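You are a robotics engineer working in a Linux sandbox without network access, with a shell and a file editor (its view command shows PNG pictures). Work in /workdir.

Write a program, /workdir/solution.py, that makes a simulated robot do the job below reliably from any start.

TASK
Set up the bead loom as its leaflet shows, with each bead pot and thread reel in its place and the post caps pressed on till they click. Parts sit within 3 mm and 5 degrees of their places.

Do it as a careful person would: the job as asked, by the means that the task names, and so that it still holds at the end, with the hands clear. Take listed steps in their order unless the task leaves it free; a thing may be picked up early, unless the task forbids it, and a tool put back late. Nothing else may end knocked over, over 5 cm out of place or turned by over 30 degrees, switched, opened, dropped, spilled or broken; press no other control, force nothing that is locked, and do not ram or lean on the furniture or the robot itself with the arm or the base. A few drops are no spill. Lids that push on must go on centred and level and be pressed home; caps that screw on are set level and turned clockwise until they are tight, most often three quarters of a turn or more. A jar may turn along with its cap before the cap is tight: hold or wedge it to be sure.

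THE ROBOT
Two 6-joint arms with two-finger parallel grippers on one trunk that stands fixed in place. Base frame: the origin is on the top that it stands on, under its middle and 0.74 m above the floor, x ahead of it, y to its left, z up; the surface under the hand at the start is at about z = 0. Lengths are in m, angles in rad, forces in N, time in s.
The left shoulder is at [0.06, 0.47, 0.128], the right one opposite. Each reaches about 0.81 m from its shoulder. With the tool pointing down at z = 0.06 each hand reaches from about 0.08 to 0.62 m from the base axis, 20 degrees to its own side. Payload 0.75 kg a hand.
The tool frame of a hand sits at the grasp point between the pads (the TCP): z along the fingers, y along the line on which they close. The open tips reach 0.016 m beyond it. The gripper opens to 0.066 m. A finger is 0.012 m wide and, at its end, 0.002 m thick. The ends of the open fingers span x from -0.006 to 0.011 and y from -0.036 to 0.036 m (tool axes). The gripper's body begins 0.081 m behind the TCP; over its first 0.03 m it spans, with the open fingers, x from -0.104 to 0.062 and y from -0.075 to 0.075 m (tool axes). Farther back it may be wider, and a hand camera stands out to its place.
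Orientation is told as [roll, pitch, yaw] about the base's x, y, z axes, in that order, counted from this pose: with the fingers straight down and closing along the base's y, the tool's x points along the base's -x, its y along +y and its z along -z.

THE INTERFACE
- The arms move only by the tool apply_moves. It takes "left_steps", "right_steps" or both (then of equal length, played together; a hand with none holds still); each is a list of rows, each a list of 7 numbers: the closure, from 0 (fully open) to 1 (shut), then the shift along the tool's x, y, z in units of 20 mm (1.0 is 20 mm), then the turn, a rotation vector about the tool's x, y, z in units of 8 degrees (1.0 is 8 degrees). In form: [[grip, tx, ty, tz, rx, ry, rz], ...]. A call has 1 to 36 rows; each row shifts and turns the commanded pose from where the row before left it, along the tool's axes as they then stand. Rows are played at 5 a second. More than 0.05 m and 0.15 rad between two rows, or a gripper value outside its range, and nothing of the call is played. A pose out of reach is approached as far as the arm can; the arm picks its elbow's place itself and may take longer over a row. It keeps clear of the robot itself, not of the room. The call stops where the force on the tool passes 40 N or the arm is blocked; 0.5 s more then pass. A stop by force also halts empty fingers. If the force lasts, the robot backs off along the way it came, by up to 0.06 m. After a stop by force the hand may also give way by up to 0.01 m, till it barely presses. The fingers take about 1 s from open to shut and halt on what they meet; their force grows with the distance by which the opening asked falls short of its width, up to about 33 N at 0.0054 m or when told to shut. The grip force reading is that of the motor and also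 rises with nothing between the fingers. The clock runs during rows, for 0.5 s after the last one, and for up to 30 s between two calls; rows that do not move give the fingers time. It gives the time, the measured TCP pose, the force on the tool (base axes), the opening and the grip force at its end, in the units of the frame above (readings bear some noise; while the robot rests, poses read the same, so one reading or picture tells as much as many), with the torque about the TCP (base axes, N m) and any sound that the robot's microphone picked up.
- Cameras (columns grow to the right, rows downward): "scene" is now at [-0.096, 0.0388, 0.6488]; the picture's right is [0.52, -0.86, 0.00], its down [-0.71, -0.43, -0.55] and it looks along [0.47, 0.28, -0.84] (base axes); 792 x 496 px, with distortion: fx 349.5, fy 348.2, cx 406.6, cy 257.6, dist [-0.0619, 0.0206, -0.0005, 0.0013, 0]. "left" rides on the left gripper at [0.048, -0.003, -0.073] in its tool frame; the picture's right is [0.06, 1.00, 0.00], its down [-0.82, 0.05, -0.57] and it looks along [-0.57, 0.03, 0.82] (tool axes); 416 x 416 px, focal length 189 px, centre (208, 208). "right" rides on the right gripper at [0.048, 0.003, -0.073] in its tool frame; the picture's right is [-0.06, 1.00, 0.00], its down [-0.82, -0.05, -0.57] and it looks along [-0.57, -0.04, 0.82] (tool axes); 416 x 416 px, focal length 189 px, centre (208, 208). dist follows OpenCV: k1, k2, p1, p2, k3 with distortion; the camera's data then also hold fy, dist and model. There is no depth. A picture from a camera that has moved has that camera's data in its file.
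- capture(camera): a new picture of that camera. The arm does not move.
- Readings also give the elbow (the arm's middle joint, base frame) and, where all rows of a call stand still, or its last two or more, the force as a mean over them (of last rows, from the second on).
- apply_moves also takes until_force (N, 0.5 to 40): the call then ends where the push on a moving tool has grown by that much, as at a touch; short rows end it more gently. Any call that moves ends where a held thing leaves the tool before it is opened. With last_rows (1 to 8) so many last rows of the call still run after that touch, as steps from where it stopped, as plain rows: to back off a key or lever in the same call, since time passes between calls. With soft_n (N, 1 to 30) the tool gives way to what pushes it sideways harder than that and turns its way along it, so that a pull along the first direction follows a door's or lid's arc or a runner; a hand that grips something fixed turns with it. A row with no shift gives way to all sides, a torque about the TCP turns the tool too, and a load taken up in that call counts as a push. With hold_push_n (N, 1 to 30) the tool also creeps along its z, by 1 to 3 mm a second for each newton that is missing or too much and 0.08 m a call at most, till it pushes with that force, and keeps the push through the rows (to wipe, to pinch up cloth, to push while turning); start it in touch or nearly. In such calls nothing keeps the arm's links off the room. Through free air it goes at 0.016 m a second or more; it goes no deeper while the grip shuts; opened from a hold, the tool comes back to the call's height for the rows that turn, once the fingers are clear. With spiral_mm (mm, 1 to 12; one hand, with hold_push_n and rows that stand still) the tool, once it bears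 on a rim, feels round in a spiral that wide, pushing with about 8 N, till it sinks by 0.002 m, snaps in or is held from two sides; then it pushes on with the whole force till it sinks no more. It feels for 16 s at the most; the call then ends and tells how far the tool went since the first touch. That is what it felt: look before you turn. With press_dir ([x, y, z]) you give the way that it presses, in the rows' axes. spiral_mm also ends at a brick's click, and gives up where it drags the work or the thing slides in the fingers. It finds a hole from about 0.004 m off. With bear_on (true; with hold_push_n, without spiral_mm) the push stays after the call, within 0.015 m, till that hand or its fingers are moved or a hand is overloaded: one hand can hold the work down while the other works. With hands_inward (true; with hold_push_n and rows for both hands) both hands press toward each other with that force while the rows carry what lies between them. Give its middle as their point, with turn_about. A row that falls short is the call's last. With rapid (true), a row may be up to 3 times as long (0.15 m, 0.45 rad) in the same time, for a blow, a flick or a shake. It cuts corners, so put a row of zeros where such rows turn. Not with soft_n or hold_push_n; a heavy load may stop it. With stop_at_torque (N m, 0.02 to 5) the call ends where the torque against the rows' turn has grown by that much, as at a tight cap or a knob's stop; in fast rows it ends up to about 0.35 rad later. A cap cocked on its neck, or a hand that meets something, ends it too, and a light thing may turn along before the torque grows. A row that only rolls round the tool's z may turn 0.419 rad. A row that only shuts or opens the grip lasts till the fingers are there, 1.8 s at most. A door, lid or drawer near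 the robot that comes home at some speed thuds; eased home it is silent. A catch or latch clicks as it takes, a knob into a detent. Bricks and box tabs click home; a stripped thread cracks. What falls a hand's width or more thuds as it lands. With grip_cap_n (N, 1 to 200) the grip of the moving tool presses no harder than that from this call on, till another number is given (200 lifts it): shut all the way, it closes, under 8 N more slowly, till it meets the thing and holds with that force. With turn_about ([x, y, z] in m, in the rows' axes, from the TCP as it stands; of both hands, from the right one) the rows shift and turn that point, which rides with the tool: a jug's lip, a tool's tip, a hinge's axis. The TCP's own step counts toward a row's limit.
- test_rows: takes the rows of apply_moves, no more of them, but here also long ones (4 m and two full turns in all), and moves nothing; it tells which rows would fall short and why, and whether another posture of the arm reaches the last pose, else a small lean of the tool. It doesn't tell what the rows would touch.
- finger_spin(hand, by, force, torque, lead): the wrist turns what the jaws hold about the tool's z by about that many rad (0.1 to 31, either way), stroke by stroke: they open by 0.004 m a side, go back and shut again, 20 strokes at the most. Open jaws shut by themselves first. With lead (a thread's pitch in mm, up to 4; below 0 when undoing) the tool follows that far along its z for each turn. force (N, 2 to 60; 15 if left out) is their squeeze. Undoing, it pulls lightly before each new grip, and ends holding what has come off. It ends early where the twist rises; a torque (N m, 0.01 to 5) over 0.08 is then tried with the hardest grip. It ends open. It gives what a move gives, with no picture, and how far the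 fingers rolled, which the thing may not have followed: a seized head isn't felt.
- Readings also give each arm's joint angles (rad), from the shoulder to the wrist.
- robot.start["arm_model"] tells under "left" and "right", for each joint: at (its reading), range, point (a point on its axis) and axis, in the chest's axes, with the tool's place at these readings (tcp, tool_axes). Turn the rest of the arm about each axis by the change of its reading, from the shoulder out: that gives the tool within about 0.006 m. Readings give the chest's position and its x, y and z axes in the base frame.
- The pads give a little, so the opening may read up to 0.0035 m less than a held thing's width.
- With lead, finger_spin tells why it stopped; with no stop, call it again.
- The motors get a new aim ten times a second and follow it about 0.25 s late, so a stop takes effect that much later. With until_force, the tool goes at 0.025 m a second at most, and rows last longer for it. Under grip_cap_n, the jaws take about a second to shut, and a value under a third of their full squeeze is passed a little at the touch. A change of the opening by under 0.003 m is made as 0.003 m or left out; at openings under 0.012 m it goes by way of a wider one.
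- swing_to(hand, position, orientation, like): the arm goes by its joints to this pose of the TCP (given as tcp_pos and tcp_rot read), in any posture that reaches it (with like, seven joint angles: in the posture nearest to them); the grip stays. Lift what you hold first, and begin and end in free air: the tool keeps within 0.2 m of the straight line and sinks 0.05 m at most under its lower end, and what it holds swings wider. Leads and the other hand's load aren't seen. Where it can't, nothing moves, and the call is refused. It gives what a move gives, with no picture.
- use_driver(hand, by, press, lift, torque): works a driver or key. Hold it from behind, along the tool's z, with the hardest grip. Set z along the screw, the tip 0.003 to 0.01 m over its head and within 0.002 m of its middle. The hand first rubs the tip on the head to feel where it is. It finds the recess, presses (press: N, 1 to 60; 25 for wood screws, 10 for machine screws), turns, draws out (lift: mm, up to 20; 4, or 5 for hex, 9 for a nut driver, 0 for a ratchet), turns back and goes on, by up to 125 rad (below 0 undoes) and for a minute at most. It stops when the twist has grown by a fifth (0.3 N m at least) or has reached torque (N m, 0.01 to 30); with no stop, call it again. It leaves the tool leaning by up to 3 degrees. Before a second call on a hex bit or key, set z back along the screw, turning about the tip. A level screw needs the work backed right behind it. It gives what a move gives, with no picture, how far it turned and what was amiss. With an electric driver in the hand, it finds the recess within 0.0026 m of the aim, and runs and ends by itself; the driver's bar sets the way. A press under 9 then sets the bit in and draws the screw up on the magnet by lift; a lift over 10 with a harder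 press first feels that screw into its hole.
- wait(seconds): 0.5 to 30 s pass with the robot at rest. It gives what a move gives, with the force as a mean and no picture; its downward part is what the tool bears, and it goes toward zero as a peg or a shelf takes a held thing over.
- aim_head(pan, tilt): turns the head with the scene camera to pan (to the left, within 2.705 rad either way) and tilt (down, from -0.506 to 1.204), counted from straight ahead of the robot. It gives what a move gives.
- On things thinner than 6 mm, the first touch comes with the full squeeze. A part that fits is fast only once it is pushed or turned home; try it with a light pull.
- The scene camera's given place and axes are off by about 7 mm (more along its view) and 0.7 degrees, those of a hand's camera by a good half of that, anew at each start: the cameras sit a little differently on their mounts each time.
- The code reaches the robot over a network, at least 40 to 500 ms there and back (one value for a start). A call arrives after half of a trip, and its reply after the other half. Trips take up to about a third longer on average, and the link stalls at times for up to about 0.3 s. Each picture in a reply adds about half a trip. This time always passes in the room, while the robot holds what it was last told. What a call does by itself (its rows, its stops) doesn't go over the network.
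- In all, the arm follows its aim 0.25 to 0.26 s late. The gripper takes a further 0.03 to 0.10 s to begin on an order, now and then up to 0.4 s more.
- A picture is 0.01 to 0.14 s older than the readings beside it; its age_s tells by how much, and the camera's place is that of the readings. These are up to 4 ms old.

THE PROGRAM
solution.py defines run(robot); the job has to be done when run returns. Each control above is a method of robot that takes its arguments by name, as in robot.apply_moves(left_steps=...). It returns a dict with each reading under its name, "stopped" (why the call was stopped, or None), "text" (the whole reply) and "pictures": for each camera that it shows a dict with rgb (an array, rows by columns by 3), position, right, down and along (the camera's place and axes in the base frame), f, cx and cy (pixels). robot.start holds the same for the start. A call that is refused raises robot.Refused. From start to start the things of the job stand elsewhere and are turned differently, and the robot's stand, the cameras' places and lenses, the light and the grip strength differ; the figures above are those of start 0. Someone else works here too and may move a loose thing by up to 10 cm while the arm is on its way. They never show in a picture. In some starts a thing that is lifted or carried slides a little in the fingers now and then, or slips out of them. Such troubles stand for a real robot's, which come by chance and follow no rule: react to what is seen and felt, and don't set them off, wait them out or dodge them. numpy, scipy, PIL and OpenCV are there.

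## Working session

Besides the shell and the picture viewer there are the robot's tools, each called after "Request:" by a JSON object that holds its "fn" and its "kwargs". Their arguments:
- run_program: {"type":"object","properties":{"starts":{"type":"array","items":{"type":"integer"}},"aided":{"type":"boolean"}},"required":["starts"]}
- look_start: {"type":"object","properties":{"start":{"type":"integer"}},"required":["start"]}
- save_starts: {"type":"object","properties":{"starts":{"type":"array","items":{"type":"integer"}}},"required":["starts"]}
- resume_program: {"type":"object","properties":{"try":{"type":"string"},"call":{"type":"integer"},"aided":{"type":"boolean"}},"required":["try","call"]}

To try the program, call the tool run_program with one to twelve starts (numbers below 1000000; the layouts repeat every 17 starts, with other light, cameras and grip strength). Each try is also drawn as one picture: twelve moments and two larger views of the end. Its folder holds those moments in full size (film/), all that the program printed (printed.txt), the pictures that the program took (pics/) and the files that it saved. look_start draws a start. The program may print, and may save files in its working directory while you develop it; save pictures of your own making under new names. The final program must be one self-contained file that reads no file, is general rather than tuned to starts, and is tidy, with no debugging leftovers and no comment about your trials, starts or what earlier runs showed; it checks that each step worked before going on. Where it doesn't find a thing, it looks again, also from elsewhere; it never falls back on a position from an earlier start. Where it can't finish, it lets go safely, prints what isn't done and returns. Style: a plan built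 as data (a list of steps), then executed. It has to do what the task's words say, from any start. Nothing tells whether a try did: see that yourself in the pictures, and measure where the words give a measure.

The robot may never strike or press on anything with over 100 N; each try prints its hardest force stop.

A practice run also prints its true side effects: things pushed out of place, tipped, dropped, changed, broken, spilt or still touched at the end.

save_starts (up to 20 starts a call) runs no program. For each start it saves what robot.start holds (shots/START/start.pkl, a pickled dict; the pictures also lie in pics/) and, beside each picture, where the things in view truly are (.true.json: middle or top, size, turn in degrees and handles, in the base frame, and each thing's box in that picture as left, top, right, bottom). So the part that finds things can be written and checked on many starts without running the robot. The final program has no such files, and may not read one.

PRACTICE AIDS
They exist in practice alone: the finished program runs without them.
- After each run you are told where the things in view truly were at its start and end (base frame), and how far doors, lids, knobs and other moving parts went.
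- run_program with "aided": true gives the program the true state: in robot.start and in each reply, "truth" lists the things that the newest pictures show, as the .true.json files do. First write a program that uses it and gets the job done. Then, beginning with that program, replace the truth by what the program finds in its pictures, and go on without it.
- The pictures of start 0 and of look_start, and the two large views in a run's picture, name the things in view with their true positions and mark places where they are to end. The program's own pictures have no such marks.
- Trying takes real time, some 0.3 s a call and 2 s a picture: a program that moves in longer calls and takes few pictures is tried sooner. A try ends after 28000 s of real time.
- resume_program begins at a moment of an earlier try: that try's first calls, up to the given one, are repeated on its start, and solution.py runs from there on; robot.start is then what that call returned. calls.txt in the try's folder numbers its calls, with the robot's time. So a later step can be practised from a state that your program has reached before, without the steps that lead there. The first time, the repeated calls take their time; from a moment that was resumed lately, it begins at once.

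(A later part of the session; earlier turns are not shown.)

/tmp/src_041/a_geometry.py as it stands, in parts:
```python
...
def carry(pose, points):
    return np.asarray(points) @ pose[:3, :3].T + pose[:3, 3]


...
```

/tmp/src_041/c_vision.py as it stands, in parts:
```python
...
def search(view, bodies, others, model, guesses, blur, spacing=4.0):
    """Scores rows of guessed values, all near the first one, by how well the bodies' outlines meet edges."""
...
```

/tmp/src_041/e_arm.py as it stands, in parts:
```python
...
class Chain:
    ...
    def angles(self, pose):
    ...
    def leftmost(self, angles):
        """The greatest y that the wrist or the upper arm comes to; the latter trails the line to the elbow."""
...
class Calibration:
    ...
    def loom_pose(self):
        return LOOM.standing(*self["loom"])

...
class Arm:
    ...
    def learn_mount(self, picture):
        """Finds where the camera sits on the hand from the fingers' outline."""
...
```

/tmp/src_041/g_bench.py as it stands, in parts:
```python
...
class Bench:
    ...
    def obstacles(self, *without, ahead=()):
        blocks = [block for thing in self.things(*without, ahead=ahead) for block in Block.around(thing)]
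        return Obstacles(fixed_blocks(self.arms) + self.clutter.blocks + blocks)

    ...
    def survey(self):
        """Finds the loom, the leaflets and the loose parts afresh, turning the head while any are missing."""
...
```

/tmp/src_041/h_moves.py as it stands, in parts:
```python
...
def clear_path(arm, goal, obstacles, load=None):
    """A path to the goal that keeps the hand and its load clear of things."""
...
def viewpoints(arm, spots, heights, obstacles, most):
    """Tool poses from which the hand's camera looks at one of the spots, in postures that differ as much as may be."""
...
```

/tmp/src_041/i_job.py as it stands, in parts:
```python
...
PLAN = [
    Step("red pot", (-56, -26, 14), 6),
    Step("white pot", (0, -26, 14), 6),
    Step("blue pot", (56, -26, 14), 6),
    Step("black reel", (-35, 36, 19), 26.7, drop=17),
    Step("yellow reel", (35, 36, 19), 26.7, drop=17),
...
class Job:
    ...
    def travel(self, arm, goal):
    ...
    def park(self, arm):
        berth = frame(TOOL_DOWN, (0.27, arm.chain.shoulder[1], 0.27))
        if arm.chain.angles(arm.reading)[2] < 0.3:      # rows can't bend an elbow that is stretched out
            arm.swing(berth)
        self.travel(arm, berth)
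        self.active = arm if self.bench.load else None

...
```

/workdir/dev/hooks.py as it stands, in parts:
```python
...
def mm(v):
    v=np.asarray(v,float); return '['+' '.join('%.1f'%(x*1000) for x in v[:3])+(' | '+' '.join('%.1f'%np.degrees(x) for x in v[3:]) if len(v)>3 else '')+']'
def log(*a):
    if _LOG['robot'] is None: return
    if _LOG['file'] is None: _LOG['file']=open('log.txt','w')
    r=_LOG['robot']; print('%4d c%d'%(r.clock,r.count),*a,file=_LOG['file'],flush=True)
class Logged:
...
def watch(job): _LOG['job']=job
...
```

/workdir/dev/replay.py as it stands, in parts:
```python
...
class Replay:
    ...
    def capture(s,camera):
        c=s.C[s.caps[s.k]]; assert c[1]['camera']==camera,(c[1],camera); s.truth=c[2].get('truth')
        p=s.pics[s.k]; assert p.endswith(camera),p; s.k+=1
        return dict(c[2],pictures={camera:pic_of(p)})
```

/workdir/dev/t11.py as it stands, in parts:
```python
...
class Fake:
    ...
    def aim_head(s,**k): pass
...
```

```bash
cd /workdir && sed -n 220,300p src/h_moves.py; sed -n 1,128p src/f_room.py; cat dev/hooks.py; cat /tmp/q7.py
```

```text
                    and all(self.can_put(other, *bench.loose) for other in left))
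        best = next(filter(will_do, sorted(drags, key=effort)), None)
        loom[:] = start
        return best


def path_through(arm, stations):
    """Tool poses a row apart that lead by the joints from station to station, never lower than the straight way."""
    chain, poses = arm.chain, []
    for start, end in zip(stations, stations[1:]):
        first, last = chain.angles(start), chain.angles(end)
        count = int(np.ceil(max(length(end[:3, 3] - start[:3, 3]) / 0.035, length(last - first) / 0.125, 1)))
        for share in np.arange(1, count + 1) / count:
            pose = chain.pose(first + share * (last - first))
            pose = shifted(pose, max(start[2, 3] + share * (end[2, 3] - start[2, 3]) - pose[2, 3], 0) * UP)
            outward = about_z(chain.angles(pose)[0])[:, 0]
            pushed = (shifted(pose, out * outward) for out in np.arange(0, 0.15, 0.004))
            poses.append(next((pose for pose in pushed if chain.leftmost(chain.angles(pose)) < arm.wall), pose))
    return poses


def clear_path(arm, goal, obstacles, load=None):
    """A path to the goal that keeps the hand and its load clear of things."""
    chain, start = arm.chain, arm.target
    points = hand_points(round(arm.width / MM))[0]
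    if load:
        points = np.vstack([points, *(carry(load.pose, solid.corners) for solid in load.kind.solids)])

    def clearance(poses):
        return min(obstacles.gaps(carry(pose, points)).min() for pose in poses)

    def drawn_in(pose, share):
        angles = chain.angles(pose)
        return chain.pose(angles + share * (np.r_[angles[0], -0.2, 1.7, 0, 1.6, angles[5]] - angles))
    enough, best = min(0.025, 0.9 * clearance([start, goal])), (-np.inf, None)
    for share in (0, 0.3, 0.6, 1):
        stations = [start, drawn_in(start, share), drawn_in(goal, share), goal] if share else [start, goal]
        path = path_through(arm, stations)
        best = max(best, (clearance(path), path), key=lambda option: option[0])
        if best[0] >= enough:
            break
    return best[1]


def viewpoints(arm, spots, heights, obstacles, most):
    """Tool poses from which the hand's camera looks at one of the spots, in postures that differ as much as may be."""
    poses, taken = [], []
    for spot, height, yaw, lean in itertools.product(spots, heights, np.arange(-3, 3.1, 0.5), (-0.6, -0.3, 0, 0.3)):
        rotation = about_z(yaw) @ about_y(lean) @ TOOL_DOWN
        sight = rotation @ unit(np.array([-0.35, 0, 1]))
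        pose = frame(rotation, spot + sight * (height - spot[2]) / sight[2])
        if arm.margin(pose) > 0.12 and abs(arm.chain.angles(pose)[5]) < 1.8 and obstacles.crowding(pose, WIDEST) == 0:
            poses.append(pose)
    angles = np.reshape([arm.chain.angles(pose) for pose in poses], (-1, 6)) * [2, 2, 2, 1, 1, 0.5]
    while len(taken) < min(most, len(poses)):
        apart = np.linalg.norm(angles[:, None] - (angles[taken] if taken else angles.mean(0)), axis=2).min(1)
        taken.append(apart.argmax() if taken else apart.argmin())
    return [poses[number] for number in taken]


# ---------------------------------------------------------------- what stands in the way

CARRY_HEIGHT = 0.125
TOUCH_COST = 30.0       # of a hold in which the hand would touch something


@functools.lru_cache(maxsize=None)
def hand_points(opening_mm):
    """Points on the gripper and in its wake, in the tool frame, and the extra room that each should be given."""
    points = []
    for side, finger in zip(BOTH, fingers(opening_mm * MM)):
        corners = finger.corners.reshape(2, 4, 3)
        rim = np.concatenate([corners, (corners + np.roll(corners, 1, 1)) / 2], 1)
        points += [rim[0] * share + rim[1] * (1 - share) for share in np.linspace(0, 1, 8)]
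        points.append(np.array([(x, side * (opening_mm / 2 + y), -55) for x in (-25, 0, 29) for y in (6, 22, 40)]) * MM)
    count = sum(map(len, points))
    points.append(np.array([(x, y, -81) for x in np.linspace(-104, 62, 11) for y in np.linspace(-75, 75, 11)]) * MM)
    points.append(np.array([(x, y, z) for x, z in ((35, -70), (66, -64), (75, -85)) for y in (-22, 0, 22)]) * MM)
    rim = [(x, y) for x in (-104, -20, 62) for y in range(-75, 76, 150 if x == -20 else 25)]
    points.append(np.array([(x, y, z) for x, y in rim for z in range(-100, -181, -20)]) * MM)
    points = np.vstack(points)
    return points, np.where(np.arange(len(points)) < count, 0, 0.005)


def headroom(tool, opening):
    """How far the hand could sink before it came too near the table."""
    points, extra = hand_points(round(min(opening, WIDEST) / MM))
    return (points @ tool[2, :3] - 1.5 * extra).min() + tool[2, 3] - 0.0015


@dataclass
class Block:
    """An obstacle: a box, or an upright cylinder where it is round."""
    pose: np.ndarray
    half: tuple
    round: bool = False

    @staticmethod
    def around(body):
        if body.kind is LEAFLET:
            slope = np.arctan2(*LEAFLET.half[[0, 2]])
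            half = (0.02, LEAFLET.half[1], length(LEAFLET.half[[0, 2]]))
            return [Block(body.pose @ frame(about_y(slope)) @ upright(0.02, 0), half)]
        if body.kind.shape in ("loom", "comb", "roller"):
            return [Block(body.pose @ frame(None, solid.middle), np.ptp(solid.corners, axis=0) / 2, bool(solid.hollows))
                    for solid in body.solids]
        return [Block(body.pose, body.kind.half, body.kind.round)]


class Obstacles:
    def __init__(self, blocks):
        self.poses = np.array([block.pose for block in blocks])
        self.halves = np.array([block.half for block in blocks])
        self.round = np.array([block.round for block in blocks])

    def gaps(self, points, extra=0.0):
        """For each obstacle nearby, its distance from the nearest of the points; below zero where they are inside."""
        middle = points.mean(0)
        near = (np.linalg.norm(self.poses[:, :3, 3] - middle, axis=1) - np.linalg.norm(self.halves, axis=1)
                < np.linalg.norm(points - middle, axis=1).max() + 0.05)
        poses, halves, circular = self.poses[near], self.halves[near, :, None], self.round[near]
        local = np.swapaxes(poses[:, :3, :3], 1, 2) @ (points.T - poses[:, :3, 3:])
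        beyond = np.abs(local) - halves
        beyond[circular, 0] = np.hypot(local[circular, 0], local[circular, 1]) - halves[circular, 0]
        beyond[circular, 1] = -1
        distance = np.linalg.norm(np.maximum(beyond, 0), axis=1) + np.minimum(beyond.max(1), 0)
        return np.r_[(distance - extra).min(1), 0.05]

    def widest_opening(self, tool, width):
        """How far the fingers can open round a part and stay as clear of other things as of the part."""
        def room(opening):
            points, extra = hand_points(round(opening / MM))
            return min(self.gaps(carry(tool, points[extra == 0])).min(), (opening - width) / 2)
        return max(np.arange(WIDEST, width + 0.007, -0.003), key=room, default=WIDEST)

    def crowding(self, tool, opening, floor=0.0):
        """A cost that grows as the hand comes close to things, and steeply where it would touch them."""
        if headroom(tool, opening) < floor:
            return np.inf
        points, extra = hand_points(round(min(opening, WIDEST) / MM))
        gaps = self.gaps(carry(tool, points), extra)
        touching = gaps[gaps < 0.001] - 0.001
        return float(2 * (np.maximum(1 - gaps / 0.014, 0) ** 2).sum() + (TOUCH_COST - 3000 * touching).sum())


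def fixed_blocks(arms):
    """The walls, the head's pole and the arms' stands."""
    back, side = WORK_AREA[1, 0], arms[0].wall
    blocks = [Block(upright(back + 0.1, 0, 0.3), (0.1, 1, 0.3)), Block(upright(0.3, side + 0.1, 0.3), (1, 0.1, 0.3)),
              Block(upright(0, 0, 0.01), (0.05, 0.05, 0.01), True),
              Block(frame(about_y(-0.2)), (0.027, 0.027, 0.5), True)]
    for arm in arms:
        x, y, _ = arm.chain.shoulder
        blocks += [Block(upright(x, y, 0.043), (0.117, 0.117, 0.043), True),
                   Block(upright(x, y, 0.09), (0.075, 0.075, 0.09), True)]
    return blocks


def find_wall(finder):
    """The y at which the table's colour ends to the left, or None where the view doesn't show it."""
    view, lines = finder.view, np.arange(0.5, 0.8, 0.004)
    pixels = view.project(np.array([[(x, y, 0) for x in np.arange(0.18, 0.66, 0.01)] for y in lines]))
    warmth = cv2.remap(finder.tones[..., 1] + finder.tones[..., 2], np.float32(pixels), None, cv2.INTER_LINEAR)
    shown = view.shows(pixels)
    both = shown[4:] & shown[:-4]
    drops = [np.median(row[marks]) if marks.sum() > 8 else 0 for row, marks in zip(warmth[:-4] - warmth[4:], both)]
    return np.average(lines[2:-2], weights=np.greater(drops, 0.6 * max(drops))) if max(drops) > 0.08 else None


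def mask_robot(view, arms):
    """Hides the robot's own links in a view from the head."""
    eye = view.pose[:3, 3]
    links = [((0, 0, 0), (0, 0, 0), 0.052), ((0, 0, 0), (-0.09, 0, 0.45), 0.028)]
    for arm in arms:
        shoulder, elbow, wrist, tool = arm.chain.joints(arm.chain.angles(arm.reading))
        foot, palm = shoulder * [1, 1, 0], tool[:3, 3] - 0.1 * tool[:3, 2]
        links += [(foot, foot, 0.105), (foot, shoulder, 0.07), (shoulder, elbow, 0.045), (elbow, wrist, 0.05),
                  (wrist, palm, 0.05), (palm, palm, 0.11), (palm, tool[:3, 3], 0.05)]
    for start, end, radius in links:
        for middle in np.linspace(start, end, 12):
            if (middle - eye) @ view.pose[:3, 2] > radius + 0.05:
                rim = np.c_[disc(2 * radius, sides=16), np.zeros(16)]
                rim = np.vstack([rim, rim[:, [0, 2, 1]], rim[:, [2, 0, 1]]]) if middle[2] > 0 else rim
                cv2.fillConvexPoly(view.hidden, cv2.convexHull(np.int32(view.project(middle + rim))), 1)


# development logging; exec'd at the top of the dev build
import os, pickle, time as _time
_LOG={'file':None,'n':0,'robot':None,'job':None,'calls':[], 'truth':None}
def wrapped(angle, period=2 * np.pi): return (angle + period / 2) % period - period / 2
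if 'Arm' in globals(): Arm.force=property(lambda self: self.reply[self.side + '_contact_force'])
def mm(v):
    v=np.asarray(v,float); return '['+' '.join('%.1f'%(x*1000) for x in v[:3])+(' | '+' '.join('%.1f'%np.degrees(x) for x in v[3:]) if len(v)>3 else '')+']'
def log(*a):
    if _LOG['robot'] is None: return
    if _LOG['file'] is None: _LOG['file']=open('log.txt','w')
    r=_LOG['robot']; print('%4d c%d'%(r.clock,r.count),*a,file=_LOG['file'],flush=True)
class Logged:
    def __init__(s,robot):
        s._r=robot; s.start=robot.start; s.Refused=robot.Refused; s.clock=0; s.count=0; _LOG['robot']=s; s.dump=open('calls.pkl','wb')
        pickle.dump({k:v for k,v in robot.start.items() if k!='pictures'},s.dump)
    def __getattr__(s,name):
        def call(**k):
            s.count+=1
            r=getattr(s._r,name)(**k); s.clock=r.get('clock',s.clock)
            _LOG['now']=r.get('truth')
            if name=='capture': _LOG['truth']=r.get('truth')
            job=_LOG['job']
            pickle.dump((name,k,{a:b for a,b in r.items() if a not in('pictures',)},[a.aim.copy() for a in job.bench.arms] if job else None),s.dump); s.dump.flush()
            odd={a:b for a,b in r.items() if a=='heard' or 'reach' in a or 'leant' in a}
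            if odd or r.get('stopped') and 'as was asked' not in r['stopped']: log('!!',name,(r.get('stopped') or '')[:110],odd)
            return r
        return call
def watch(job): _LOG['job']=job
def _overlay(view,bodies,others,zoom):
    im=view.rgb.copy(); edge=cv2.morphologyEx(view.hidden,cv2.MORPH_GRADIENT,np.ones((2,2),np.uint8))>0; im[edge]=(0,0,255)
    im=cv2.resize(im,None,fx=zoom,fy=zoom,interpolation=cv2.INTER_CUBIC)
    o=Outline(view,bodies,others,3.0)
    if len(o.points):
        px=o.pixels(view.pose,[b.pose for b in bodies]); off,q=o.match(px,2)
        for p,f,k in zip(px,off,q):
            cv2.circle(im,tuple(np.rint(((p+0.5)*zoom-0.5)*4).astype(int).tolist()),3,(0,255,0) if k>0.3 and abs(f)<1 else (255,0,255),-1,cv2.LINE_AA,2)
    return im
def _truth_error(b):
    T=[t for t in _LOG['truth'] or [] if b.kind.shape in t['name'] and ('cap' in t['name'])==(b.kind.shape=='cap')]
    if not T: return ''
    t=min(T,key=lambda t:length(np.array(t['centre'])[:2]-b.at[:2])); d=b.at-np.array(t['centre'])
    if b.kind is LOOM: d[2]=0
    return '%s err %s %.1f'%(b.kind.name,mm(d),0 if b.kind.round else np.degrees(wrapped(yaw_of(b.pose)-np.radians(t['yaw']),np.pi)))
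def _save(tag,view,bodies,others,im):
    os.makedirs('v',exist_ok=True); _LOG['n']+=1; name='%03d_%s'%(_LOG['n'],tag)
    cv2.imwrite('v/%s.jpg'%name,im[:,:,::-1],[cv2.IMWRITE_JPEG_QUALITY,85])
    job=_LOG['job']
    pickle.dump(dict(png=cv2.imencode('.png',view.rgb)[1],hidden=cv2.imencode('.png',view.hidden)[1],pose=view.pose,told=view.told_pose,focal=view.focal,centre=view.centre,dist=view.dist,
        bodies=[(b.kind.name,b.pose) for b in bodies],others=[(b.kind.name,b.pose) for b in others],truth=_LOG['truth'],state=job.bench.calibration.state.copy(),
        tool=job.active.pose if job.active else None,width=job.active.width if job.active else None),open('v/%s.pkl'%name,'wb'))
    return name
def log_view(tag,view,bodies,others,text):
    if _LOG['robot'] is None: return
    name=_save(tag,view,bodies,others,_overlay(view,bodies,others,1.5))
    log(name,text,'; '.join(_truth_error(b) for b in bodies[:1]+[b for b in bodies[1:2] if b.kind is LOOM]))
def log_survey(bench,view,wanted):
    if _LOG['robot'] is None: return
    im=_overlay(view,bench.things(),[],1.5)
    for k in bench.clutter.blocks: cv2.line(im,*[tuple(np.int32(1.5*view.project(k.pose[:3,3]+a*k.half[2]*UP)).tolist()) for a in BOTH],(255,255,0))
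    log(_save('survey',view,bench.things(),[],im),'missing',[k.name for k in wanted],'leaflets',len(bench.leaflets),'merits',' '.join('%s:%.2f'%(p.kind.shape,getattr(p,'merit',0)) for p in bench.loose[-4:]),'cpu %.0f'%_time.process_time())
    if _LOG['truth']: log('   ','; '.join(_truth_error(b) for b in bench.things()[:1]+bench.loose[:3]))
def log_move(step,m,load=None):
    if isinstance(m,Drag): log('==',step,'DRAG',m.pick.arm.side,mm(m.pick.part[:3,3]),mm(m.pull))
    elif not m.pick.arm or not m.put.arm: log('==',step,'NO WAY',mm(m.part.at))
    elif load: log('-- put','RELAY at %s'%mm(m.put.part[:3,3]) if m.onward else 'final','cost %.1f'%m.put.cost)
    else: log('==',step,m.part.kind.name if m.part.kind is not step.kind else '','ASKEW' if m.part.askew else '','RELAY to %s'%mm(m.put.part[:3,3]) if m.onward else 'final',m.pick.arm.side,'from',mm(m.part.at),'width %.0f'%(1000*m.pick.grip.width),'place',mm(m.pick.grip.place),'tilt %.0f>%.0f'%(np.degrees(lean_of(m.pick.part)),np.degrees(lean_of(m.put.part))),'lean %.0f roll %.2f cost %.1f %.1f %.1f'%(np.degrees(m.pick.grip.lean),m.pick.roll,m.pick.cost,m.put.cost,m.onward),'cpu %.0f'%_time.process_time())
def truth_near(pose):
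    T=[t for t in _LOG.get('now') or [] if length(np.array(t['centre'])-pose[:3,3])<0.02]
    return ' '.join('%s %s yaw %.0f z %s'%(t['name'].split()[-1],t['centre'],t['yaw'],t['foot_top_z']) for t in T)
def log_crash():
    import traceback; log('CRASH',traceback.format_exc()); print('CRASH',traceback.format_exc().splitlines()[-1])
def log_end():
    job=_LOG['job']; log('END done',len(job.bench.done),'clicked',len(job.clicked),'cpu %.0f'%_time.process_time())

def checkpoint(job,step):
    """dev: state for resume_program"""
    if _LOG['robot'] is None: return
    b=job.bench; os.makedirs('cp',exist_ok=True)
    def body(p): return (p.kind.name,p.pose,p.guessed)
    d=dict(belief=b.calibration.belief,done=[job.plan.index(s) for s in b.done],clicked=[job.plan.index(s) for s in job.clicked],loose=[body(p) for p in b.loose],leaflets=[p.pose for p in b.leaflets],
        clutter=b.clutter.columns,head=b.head,active=job.active and job.active.side,load=b.load and dict(vars(b.load),kind=b.load.kind.name),
        arms=[{k:getattr(a,k) for k in('aim','wish','aim_known','heading','closure','told_mount','bias','wall','sounds')} for a in b.arms],start={k:v for k,v in _LOG['robot'].start.items() if k!='pictures'})
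    pickle.dump(d,open('cp/%04d.pkl'%_LOG['robot'].count,'wb'))
def restore(robot,path):
    d=pickle.load(open(path,'rb')); now=robot.start
    pic=dict(rgb=np.zeros((4,4,3),np.uint8),f=1,cx=1,cy=1,right=[1,0,0],down=[0,1,0],along=[0,0,1],position=[0,0,0])
    robot.start=dict(d['start'],pictures=dict(left=pic,right=pic)); job=Job(robot,PLAN); b=job.bench; watch(job)
    robot.count=int(os.path.basename(path)[:4])
    b.calibration.belief=d['belief']; b.done=[PLAN[i] for i in d['done']]; job.clicked=[PLAN[i] for i in d['clicked']]
    b.loose=[Body(KINDS[k],p,a) for k,p,a in d['loose']]; b.leaflets=[Body(LEAFLET,p) for p in d['leaflets']]; b.clutter=Clutter(d['clutter'] if isinstance(d['clutter'],np.ndarray) else np.array([k[0][:3,3]*[1,1,2] for k in d['clutter']]).reshape(-1,3))
    b.head=d['head']; b.loom_found=job.ready=True
    if d['load']: b.load=Load(**dict(d['load'],kind=KINDS[d['load']['kind']]))
    for a,s in zip(b.arms,d['arms']):
        a.__dict__.update(s); a.reply=now
        if a.side==d['active']: job.active=a
    return job
import sys,glob; sys.path.insert(0,'/workdir/dev')
exec(open('/workdir/dev/load.py').read())
def job_at(run,cp):
    class R: pass
    d=pickle.load(open('/workdir/runs/%s/cp/%04d.pkl'%(run,cp),'rb')); R.start=d['start']; R.Refused=Exception
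    return restore(R,'/workdir/runs/%s/cp/%04d.pkl'%(run,cp))
def why(job,part,n=12):
    b=job.bench; P=job.planner
    groups={'fixed':fixed_blocks(b.arms),'clutter':b.clutter.blocks,'things':[k for t in b.things(part) for k in Block.around(t)]}
    for label,ob in (('all',b.obstacles(part)),('no clutter',Obstacles(groups['fixed']+groups['things']))):
        hs=sorted((h for h in P.holds(part.kind,part.pose,ob,True) if h.arm),key=cost_of); print(label)
        for h in hs[:n]:
            out=[]
            for g,bl in groups.items():
                pts,extra=hand_points(round(min(h.grip.span(h.roll)+0.012,WIDEST)/MM)); W=carry(h.tool,pts)
                gaps=[(Obstacles([k]).gaps(W,extra).min(),k) for k in bl]; gp,k=min(gaps,key=lambda x:x[0])
                out.append('%s %.1f@%s h%.0f'%(g,gp*1000,mm(k.pose[:3,3]),2000*k.half[2]))
            print('  %.1f %s w%.0f lean %.0f yaw %.0f'%(h.cost,h.arm.side,h.grip.width*1000,np.degrees(h.grip.lean),np.degrees(yaw_of(h.tool))),' '.join(out))
if __name__=='__main__':
    job=job_at('036_start135',740); b=job.bench; print([(p.kind.name,mm(p.at),np.degrees(yaw_of(p.pose)).round()) for p in b.loose]); why(job,b.loose[0],6)
    print([(mm(k.pose[:3,3]*[1,1,2])) for k in b.clutter.blocks if length(k.pose[:2,3]-b.loose[0].at[:2])<0.11])
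```

```bash
cd /workdir && cat dev/build.py && cat dev/x_scout.py | head -30 && cat > dev/x_block.py <<'E'
def run(robot):
    robot = Logged(robot); job = Job(robot, PLAN); watch(job)
    for arm in job.bench.arms: arm.learn_mount(arm.robot.start["pictures"][arm.side])
    for arm in job.bench.arms: job.park(arm)
    job.survey()
    arm=job.bench.arms[0]
    print('wall',arm.wall)
    spots = carry(job.bench.calibration.loom_pose(), [(x, 0, 0) for x in (-0.11, 0, 0.11)])
    for pose in viewpoints(arm, spots, (0.15, 0.2), job.bench.obstacles(), 3):
        print('goal',mm(pose[:3,3]),arm.chain.angles(pose).round(2))
        path=clear_path(arm,pose,job.bench.obstacles())
        for p in path: log(mm(p[:3,3]),arm.chain.angles(p).round(2),'%.3f'%arm.chain.leftmost(arm.chain.angles(p)))
        try: job.travel(arm,pose)
        except Setback as e:
            print(e); print(arm.reply['text']); print(arm.chain.angles(arm.reading).round(2))
            robot.capture(camera='scene'); robot.capture(camera='left')
            robot.aim_head(pan=1.3,tilt=0.7); robot.capture(camera='scene')
            break
E
python3 dev/build.py dev/x_block.py
```

```text
import glob,sys
src=''.join(open(f).read() for f in sorted(glob.glob('/workdir/src/[a-z]_*.py')))
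if 'final' in sys.argv:
    src=''.join(l for l in src.splitlines(True) if not l.rstrip().endswith('#D'))
else:
    src+='\n\n'+open('/workdir/dev/hooks.py').read()
    for extra in sys.argv[1:]: src+='\n\n'+open(extra).read()
open('/workdir/solution.py','w').write(src); compile(src,'solution.py','exec'); print(len(src.splitlines()),'lines')
def _map(b,c):
    D={(round(k.pose[0,3]/.015),round(k.pose[1,3]/.015)):k.half[2]*2000 for k in b.clutter.blocks}; cx,cy=round(c[0]/.015),round(c[1]/.015)
    log('MAP\n'+'\n'.join('%4d '%(x*15)+' '.join('%3d'%D[x,y] if (x,y) in D else '  C' if (x,y)==(cx,cy) else '  .' for y in range(cy+5,cy-9,-1)) for x in range(cx+7,cx-8,-1) if x==cx or any((x,y) in D for y in range(cy+5,cy-9,-1))))
def run(robot):
    robot=Logged(robot); job=Job(robot,PLAN); watch(job); b=job.bench; P=job.planner
    for arm in b.arms: arm.learn_mount(robot.start["pictures"][arm.side])
    job.persist("looking round", job.prepare, lambda: job.ready)
    step=PLAN[-1]
    def cost(p):
        ob=Obstacles(fixed_blocks(b.arms)+b.clutter.blocks+[k for t in b.assembly(PLAN) for k in Block.around(t)])
        return cheapest(P.holds(p.kind,p.pose,ob,True))
    for part in sorted([p for p in b.loose if p.kind is step.kind],key=lambda p:-cost(p).cost)[:2]:
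        c0=cost(part).cost
        if c0<8: continue
        try:
            _map(b,part.at); job.scout(part); _map(b,part.at); h=cost(part); print('cap',mm(part.at),'%.1f -> %.1f'%(c0,h.cost),'square',h.grip.is_square)
            for _ in range(3):
                move=P.set_aside(part); log_move(step,move)
                job.pick(move.part,move.pick)
                if b.load: break
            m=P.next_move(step,job.active); log_move(step,m,b.load); job.stand_on_table(m)
        except Setback as e:
            print('SETBACK',e); break
    job.stand_down(); log_end()
2695 lines
```

Request:
{"fn": "run_program", "kwargs": {"starts": [159], "aided": true}}

```text
start 159: the program ran to its end; ended at 25 s after 12 calls; force stops 0; side effects: none; picture: runs/042_start159/film.png
truly, at the start (base frame, m): loom base middle [0.174, 0.065, 0.024], turned 97.0 degrees; slotted post middle [0.258, 0.272, 0.032], turned -8.0 degrees; slotted post middle [0.32, 0.352, 0.032], turned 24.0 degrees; slotted post middle [0.314, 0.469, 0.032], turned -128.0 degrees; slotted post middle [0.253, 0.329, 0.032], turned 161.0 degrees; warp roller middle [0.422, 0.482, 0.012], turned 118.0 degrees; warp comb middle [0.42, 0.314, 0.03], turned -89.0 degrees; warp roller middle [0.345, 0.009, 0.012], turned 14.0 degrees; warp comb middle [0.301, 0.178, 0.03], turned 178.0 degrees; red bead pot middle [0.199, -0.209, 0.014], turned -179.0 degrees; white bead pot middle [0.378, -0.107, 0.014], turned 162.0 degrees; blue bead pot middle [0.058, -0.185, 0.014], turned 51.0 degrees; black thread reel middle [0.3, -0.166, 0.019], turned 162.0 degrees; yellow thread reel middle [0.391, 0.132, 0.019], turned 60.0 degrees; post cap middle [0.428, 0.059, 0.008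], turned 76.0 degrees; post cap middle [0.46, -0.177, 0.008], turned -170.0 degrees
truly, at the end (base frame, m): loom base middle [0.174, 0.065, 0.024], turned 97.0 degrees; slotted post middle [0.258, 0.272, 0.032], turned -8.0 degrees; slotted post middle [0.32, 0.352, 0.032], turned 24.0 degrees; slotted post middle [0.314, 0.469, 0.032], turned -128.0 degrees; slotted post middle [0.253, 0.329, 0.032], turned 161.0 degrees; warp comb middle [0.42, 0.314, 0.03], turned -89.0 degrees; warp roller middle [0.345, 0.009, 0.012], turned 14.0 degrees; warp comb middle [0.301, 0.178, 0.03], turned 178.0 degrees; red bead pot middle [0.199, -0.209, 0.014], turned -179.0 degrees; white bead pot middle [0.378, -0.107, 0.014], turned 162.0 degrees; blue bead pot middle [0.058, -0.185, 0.014], turned 51.0 degrees; black thread reel middle [0.3, -0.166, 0.019], turned 162.0 degrees; yellow thread reel middle [0.391, 0.132, 0.019], turned 60.0 degrees; post cap middle [0.428, 0.059, 0.008], turned 76.0 degrees; post cap middle [0.46, -0.177, 0.008], turned -170.0 degrees; post cap middle [0.447, -0.018, 0.008], turned 70.0 degrees
wall 0.6220000000000001
goal [218.5 139.8 200.0] [-1.12  0.22  1.44  0.    1.48  0.88]
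goal [172.4 337.6 200.0] [-0.19 -0.69  2.26 -0.58  1.43  1.35]
the left arm stopped: stopped in row 10 (left hand): the arm was blocked; the commanded pose is now the measured one
clock: 23.4
left_tcp_pos: [0.2161, 0.2833, 0.2182]
left_tcp_rot: [-0.073, -0.3, -1.721]
left_contact_force: [-1.7, 5.4, -4.5]
left_torque: [-0.06, -0.03, 0.02]
left_width: 0.066
left_grip_force: 0.1
left_joint angles: [0.63, -0.452, 0.0, 2.073, 0.302, 1.452, -1.127]
left_elbow: [-0.003, 0.516, 0.4239]
right_tcp_pos: [0.2672, -0.4703, 0.2686]
right_tcp_rot: [0.0, 0.004, -0.003]
right_contact_force: [-0.2, 0.6, -1.8]
right_torque: [-0.03, -0.17, -0.01]
right_width: 0.066
right_grip_force: 0.1
right_joint angles: [0.0, -0.489, 0.0, 1.901, 0.0, 1.735, 0.002]
right_elbow: [-0.0279, -0.4701, 0.421]
left joints allow a turn about the tool's z of: [1.92, -4.189]
the left upper arm leant on something, up to 19 N
chest position: [0.0002, -0.0, 0.1282]
chest axes: [[1.0, 0.0001, 0.0001], [-0.0001, 1.0, 0.0001], [-0.0001, -0.0001, 1.0]]
head pan, tilt: [0.25, 1.1]
stops so far: 1
stopped in row 10 (left hand): the arm was blocked; the commanded pose is now the measured one
[-0.63 -0.26  1.88 -0.3   1.45  1.13]
```

```bash
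cd /workdir && sed -n 112,212p src/g_bench.py; ls runs/042_start159/pics; cat runs/042_start159/log.txt | tail -32; python3 - <<'E'
import cv2,glob,numpy as np
fs=sorted(glob.glob('/workdir/runs/042_start159/pics/*scene.png'))
ims=[cv2.imread(f) for f in fs]
print(fs)
cv2.imwrite('/workdir/tmp/a.png',np.vstack([np.hstack(ims[:2]),np.hstack(ims[2:4])]))
E
```

```text
        log("calibrated", arm.side, [round(float(outcome[0]), 2) for outcome in outcomes]); self.outcomes = outcomes  #D
        support, calibration.belief = max(outcomes, key=lambda outcome: outcome[0])
        if not support:
            raise Setback(f"the {arm.side} hand does not see the loom")

    # ------------------------------------------------------------ from the head

    def head_view(self, aim):
        if aim != self.head:
            self.robot.aim_head(pan=aim[0], tilt=aim[1])
            self.head = aim
        view = View(self.robot.capture(camera="scene")["pictures"]["scene"])

        def camera():
            return view.told_pose @ nudged(np.eye(4), self.calibration["scene"])
        view.pose = camera()
        mask_robot(view, self.arms)
        self.loom_found = self.loom_found and self.learn_loom(view, camera) > 0
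        if not self.loom_found:
            loom = Finder(view).find_loom()
            if loom.support > 0.4:
                self.calibration.fade("loom", 0)
                self.calibration["loom"][:] = *loom.at[:2], yaw_of(loom.pose)
                self.loom_found = self.learn_loom(view, camera) > 0
        return view

    def trust_in(self, sighting):
        doubts = sum(doubt.kind is sighting.kind and length(doubt.at - sighting.at) < 0.015 for doubt in self.doubted)
        return sighting.merit * 0.8 ** doubts

    def missing(self):
        """The kinds of the parts whose places are not known, one entry for each part."""
        wanted = [step.kind for step in self.plan if step not in self.done]
        for part in self.loose + [self.load] * bool(self.load):
            wanted.remove(part.kind)
        return wanted

    def admit(self, part):
        if part.kind in self.missing() and (part.askew or self.is_free(part)):
            self.loose.append(part)

    def gather(self, finder, earlier=()):
        """Takes the likeliest sightings for the missing parts; one that may have fallen needs a closer look."""
        wanted = self.missing()
        sightings = [sighting for kind in dict.fromkeys(wanted)
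                     for sighting in finder.find(kind, 2 * wanted.count(kind) + 3)]
        for sighting in sorted(sightings, key=self.trust_in, reverse=True):
            stood = any(part.kind is sighting.kind and not part.askew and length(part.at - sighting.at) < 0.02
                        for part in earlier)
            if self.trust_in(sighting) > 0.4 and (stood or sighting.kind not in self.upset):
                self.admit(sighting)

    def in_sight(self, view):
        """Which of the cells a view shows."""
        offsets = CELLS - view.pose[:3, 3]
        shown = view.shows(view.project(CELLS), 20) & (offsets @ view.pose[:3, 2] > 0.05)
        reach = cast_rays(view, unit(offsets[shown]), self.things())[0]
        shown[shown] = reach > np.linalg.norm(offsets[shown], axis=1) - 0.01
        return shown

    def gaps_in_assembly(self, view):
        """The done steps whose parts a view should show and does not."""
        assembly = self.assembly()
        poses = [body.pose for body in assembly]
        fit = refine(view, assembly, self.loose, lambda values: (view.pose, poses), [0.0], [1.0], (2,))
        return list(itertools.compress(self.done, ((fit.support < 0.35) & (fit.seen > 15))[1:]))

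    def survey(self):
        """Finds the loom, the leaflets and the loose parts afresh, turning the head while any are missing."""
        earlier, first = self.loose, None
        self.loose, self.chances = [part for part in earlier if part.askew], np.ones(len(CELLS))
        for aim in HEAD_VIEWS:
            view = self.head_view(aim)
            if self.loom_found:
                finder = Finder(view, self.assembly() + [part for part in self.loose if part.askew])
                if not first:
                    first, self.suspects = finder, self.gaps_in_assembly(view)
                if not self.done and finder is first:
                    self.arms[0].wall = self.arms[1].wall = find_wall(finder) or self.arms[0].wall
                    log("wall %.3f" % self.arms[0].wall)  #D
                for leaflet in [] if self.leaflets else finder.find_leaflets():
                    self.leaflets += [leaflet] * self.is_free(leaflet)
                self.gather(finder, earlier)
                columns = view.project(CELLS[:, None] - np.outer([0.005, 0.012, 0.02], UP))
                bare = finder.likeness("table", columns).min(1) > 0.5
                self.chances[bare & self.in_sight(view)] *= 0.3
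                log_survey(self, view, self.missing())  #D
                if not self.missing():
                    break
        for part in earlier:
            if part not in self.doubted + self.loose:
                self.admit(part)
        if not self.loom_found:
            raise Setback("the loom is not in sight")
        self.clutter = Clutter.seen_by(first, self.things(), self.arms[0].wall)

    # ------------------------------------------------------------ from a hand

    def finder_for(self, arm, *without):
        """Looks from the hand, and brings the loom's pose up to date if enough of it is in the view."""
        (view, tool), loom = arm.look(), self.assembly()[0]
000_left.json
000_left.png
000_right.json
000_right.png
000_scene.json
000_scene.png
007_scene.json
007_scene.png
011_scene.json
011_scene.png
012_left.json
012_left.png
014_scene.json
014_scene.png
   9 c6 wall 0.622
   9 c6 001_survey missing [] leaflets 2 merits post:0.80 pot:0.76 reel:0.76 pot:0.72 cpu 6
   9 c6     loom err [16.7 14.2 0.0] 0.6; white pot err [17.6 14.4 0.0] 0.0; post err [18.0 19.2 0.0] 0.9; post err [16.9 16.4 0.0] -0.6
   9 c6 [281.6 450.8 267.4] [-0.09 -0.25  1.68  0.    1.71  0.07] 0.550
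   9 c6 [291.3 429.6 264.4] [-0.17 -0.21  1.66  0.    1.69  0.13] 0.560
   9 c6 [299.0 406.7 260.9] [-0.26 -0.17  1.64  0.    1.67  0.2 ] 0.568
   9 c6 [304.2 382.1 256.9] [-0.35 -0.13  1.62  0.    1.65  0.27] 0.573
   9 c6 [306.9 356.2 252.5] [-0.43 -0.09  1.6  -0.    1.64  0.34] 0.575
   9 c6 [306.8 329.2 247.5] [-0.52 -0.05  1.58 -0.    1.62  0.4 ] 0.574
   9 c6 [303.7 301.6 242.1] [-0.61 -0.01  1.56  0.    1.6   0.47] 0.571
   9 c6 [297.5 273.5 236.3] [-0.69  0.03  1.54  0.    1.58  0.54] 0.566
   9 c6 [288.2 245.4 229.9] [-0.78  0.07  1.52 -0.    1.56  0.61] 0.558
   9 c6 [275.6 217.5 223.1] [-0.86  0.1   1.5   0.    1.54  0.67] 0.548
   9 c6 [259.7 190.4 215.9] [-0.95  0.14  1.48 -0.    1.52  0.74] 0.536
   9 c6 [240.7 164.4 208.2] [-1.04  0.18  1.46  0.    1.5   0.81] 0.522
   9 c6 [218.5 139.8 200.0] [-1.12  0.22  1.44 -0.    1.48  0.88] 0.507
  20 c7 [224.5 162.0 205.8] [-1.06  0.16  1.5  -0.04  1.48  0.91] 0.528
  20 c7 [228.2 183.7 210.8] [-0.99  0.09  1.56 -0.08  1.47  0.94] 0.547
  20 c7 [229.7 204.6 214.8] [-0.92  0.03  1.61 -0.13  1.47  0.98] 0.565
  20 c7 [229.4 224.4 217.9] [-0.86 -0.04  1.67 -0.17  1.47  1.01] 0.580
  20 c7 [227.3 243.0 220.1] [-0.79 -0.1   1.73 -0.21  1.46  1.05] 0.593
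  20 c7 [223.7 260.1 221.3] [-0.72 -0.17  1.79 -0.25  1.46  1.08] 0.604
  20 c7 [218.8 275.7 221.7] [-0.66 -0.23  1.85 -0.29  1.45  1.12] 0.611
  20 c7 [212.9 289.6 221.1] [-0.59 -0.3   1.91 -0.33  1.45  1.15] 0.616
  20 c7 [206.4 301.8 219.6] [-0.52 -0.36  1.96 -0.38  1.45  1.18] 0.618
  20 c7 [199.4 312.3 217.3] [-0.46 -0.43  2.02 -0.42  1.44  1.22] 0.617
  20 c7 [192.2 321.0 214.2] [-0.39 -0.49  2.08 -0.46  1.44  1.25] 0.613
  20 c7 [185.2 328.1 210.2] [-0.32 -0.56  2.14 -0.5   1.43  1.29] 0.606
  20 c7 [178.5 333.5 205.5] [-0.26 -0.62  2.2  -0.54  1.43  1.32] 0.596
  20 c7 [172.4 337.6 200.0] [-0.19 -0.69  2.26 -0.58  1.43  1.35] 0.584
  23 c8 !! apply_moves stopped in row 10 (left hand): the arm was blocked; the commanded pose is now the measured one {'the left upper arm leant on something, up to 19 N': ''}
  25 c11 !! aim_head  {'the left upper arm leant on something, up to 13 N': ''}
['/workdir/runs/042_start159/pics/000_scene.png', '/workdir/runs/042_start159/pics/007_scene.png', '/workdir/runs/042_start159/pics/011_scene.png', '/workdir/runs/042_start159/pics/014_scene.png']
```

View /workdir/tmp/a.png

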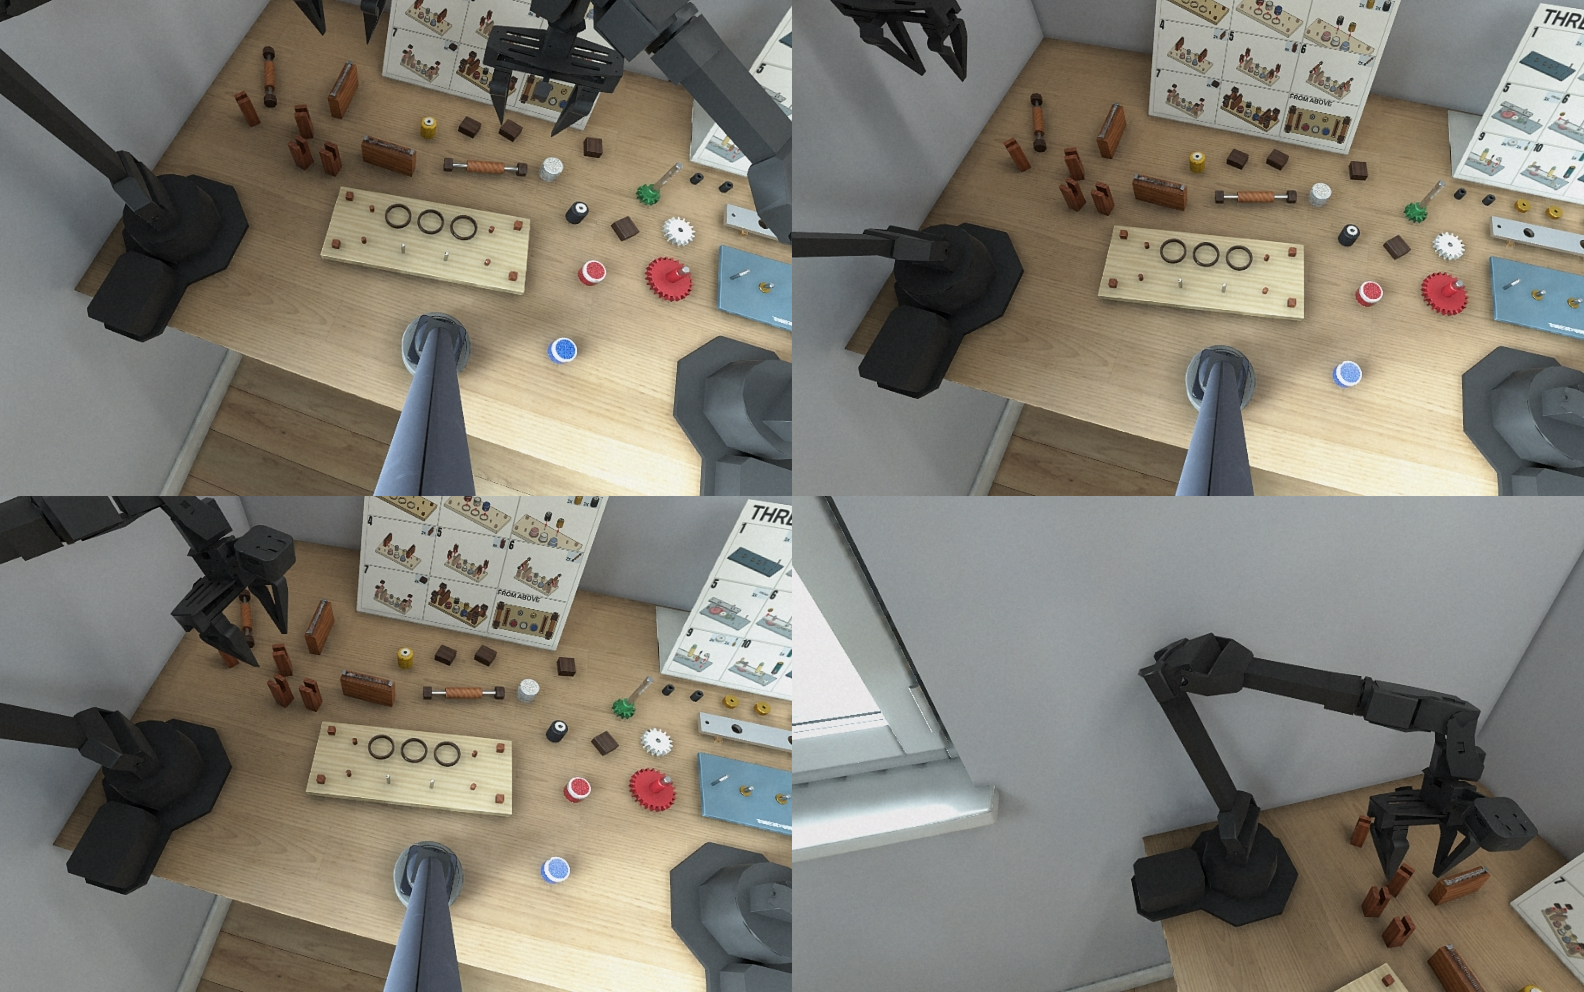

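```bash
cd /workdir && python3 - <<'E'
import glob,re,collections
R=collections.defaultdict(list)
for f in sorted(glob.glob('runs/0[234]*_start*/log.txt')):
    s=int(re.search(r'start(\d+)',f)[1]); t=open(f).read()
    w=re.findall(r'wall (0\.\d+)',t)
    if len(w)>1: R[s%17].append('%s:%s'%(s,'/'.join(x[2:] for x in w[:3]))+('*' if 'leant' in t else ''))
for k in sorted(R): print(k,' '.join(R[k]))
E
grep -l leant runs/0[234]*/log.txt; grep -h leant runs/0[234]*/log.txt | cut -c1-200 | head -30
```

```text
0 51:666/650 68:664/646 102:638/642 119:642/644 136:640/642
1 52:646/650 69:650/648/648 103:642/646 120:642/650 137:654/650
2 53:598/598 70:598/598 104:608/600 121:600/602 2:612/600 138:596/598
3 54:698/698 71:700/702 105:690/698 122:698/694 3:706/698 139:702/698 3:706/696
4 55:594/604 72:616/606 106:606/602 123:612/606 4:606/600 140:596/604
5 73:610/598 107:618/602 124:594/602 141:600/600
6 74:598/598 108:594/600 125:604/604 108:594/600 142:570/594
7 58:602/600 75:598/604 109:610/602 126:602/602/602 126:602/602/602 109:610/602 143:596/606
8 42:638/650 42:638/650 76:634/648 110:654/648 127:642/654
9 43:650/650 43:650/650 60:662/650 77:654/650 111:654/652 128:634/650
10 44:634/644 44:634/646 61:644/646 78:638/646 112:632/646 129:638/648 129:638/648 10:646/650
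11 45:598/594 45:598/594 62:598/598 79:610/596 113:594/596/596 130:604/598 130:604/596
12 46:630/646 46:630/646 63:658/650 80:660/642 114:662/654 131:628/642
13 47:644/654 64:658/646/646 81:626/644/644 115:654/650 132:644/648/648 13:642/646
14 48:650/650/644 65:646/646 82:642/640 116:662/646 133:654/646 14:658/646/644
15 49:654/648/648 66:638/642 83:636/644 100:646/644/644 117:642/648 134:650/648 83:636/646
16 50:656/650 67:634/650 84:654/650 101:640/648 118:654/650 135:646/654 118:654/650 135:646/654 152:644/654
runs/042_start159/log.txt
  23 c8 !! apply_moves stopped in row 10 (left hand): the arm was blocked; the commanded pose is now the measured one {'the left upper arm leant on something, up to 19 N': ''}
  25 c11 !! aim_head  {'the left upper arm leant on something, up to 13 N': ''}
```

```bash
cd /workdir && for s in 154 156; do echo == $s; ls runs/041_start$s/pics | grep 'scene.png' | tr '\n' ' '; echo; cat runs/041_start$s/printed.txt; awk '{d=$2-p; p=$2; if ($4=="swing_to"||$4=="aim_head"|| d>9) printf "%s:%s:%s(%.0f) ", $1,$2,substr($4,1,2),d}' runs/041_start$s/calls.txt; echo; done
```

```text
== 154
000_scene.png 007_scene.png 030_scene.png 
The loom is set up.
1:1.1:sw(1) 3:4.6:sw(1) 5:8.0:ai(2) 23:64.6:ap(12) 44:112.1:ap(17) 48:117.9:sw(2) 102:232.0:ap(10) 106:238.1:sw(2) 127:274.2:sw(1) 273:521.4:sw(2) 318:602.2:sw(2) 343:648.7:sw(2) 391:744.9:ap(16) 411:782.3:sw(2) 443:849.7:sw(6) 464:889.9:sw(2) 489:939.2:sw(1) 498:956.8:sw(1) 523:1006.2:sw(1) 533:1026.9:sw(1) 559:1085.1:sw(1) 570:1109.3:sw(1) 
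== 156
000_scene.png 007_scene.png 028_scene.png 
The loom is set up.
1:1.1:sw(1) 3:5.9:sw(3) 5:8.6:ai(2) 23:61.3:ap(9) 67:150.1:ap(12) 71:156.4:sw(2) 289:580.2:sw(3) 368:729.9:sw(2) 392:778.4:sw(1) 401:794.1:sw(1) 449:894.7:sw(1) 458:910.4:sw(1) 
```

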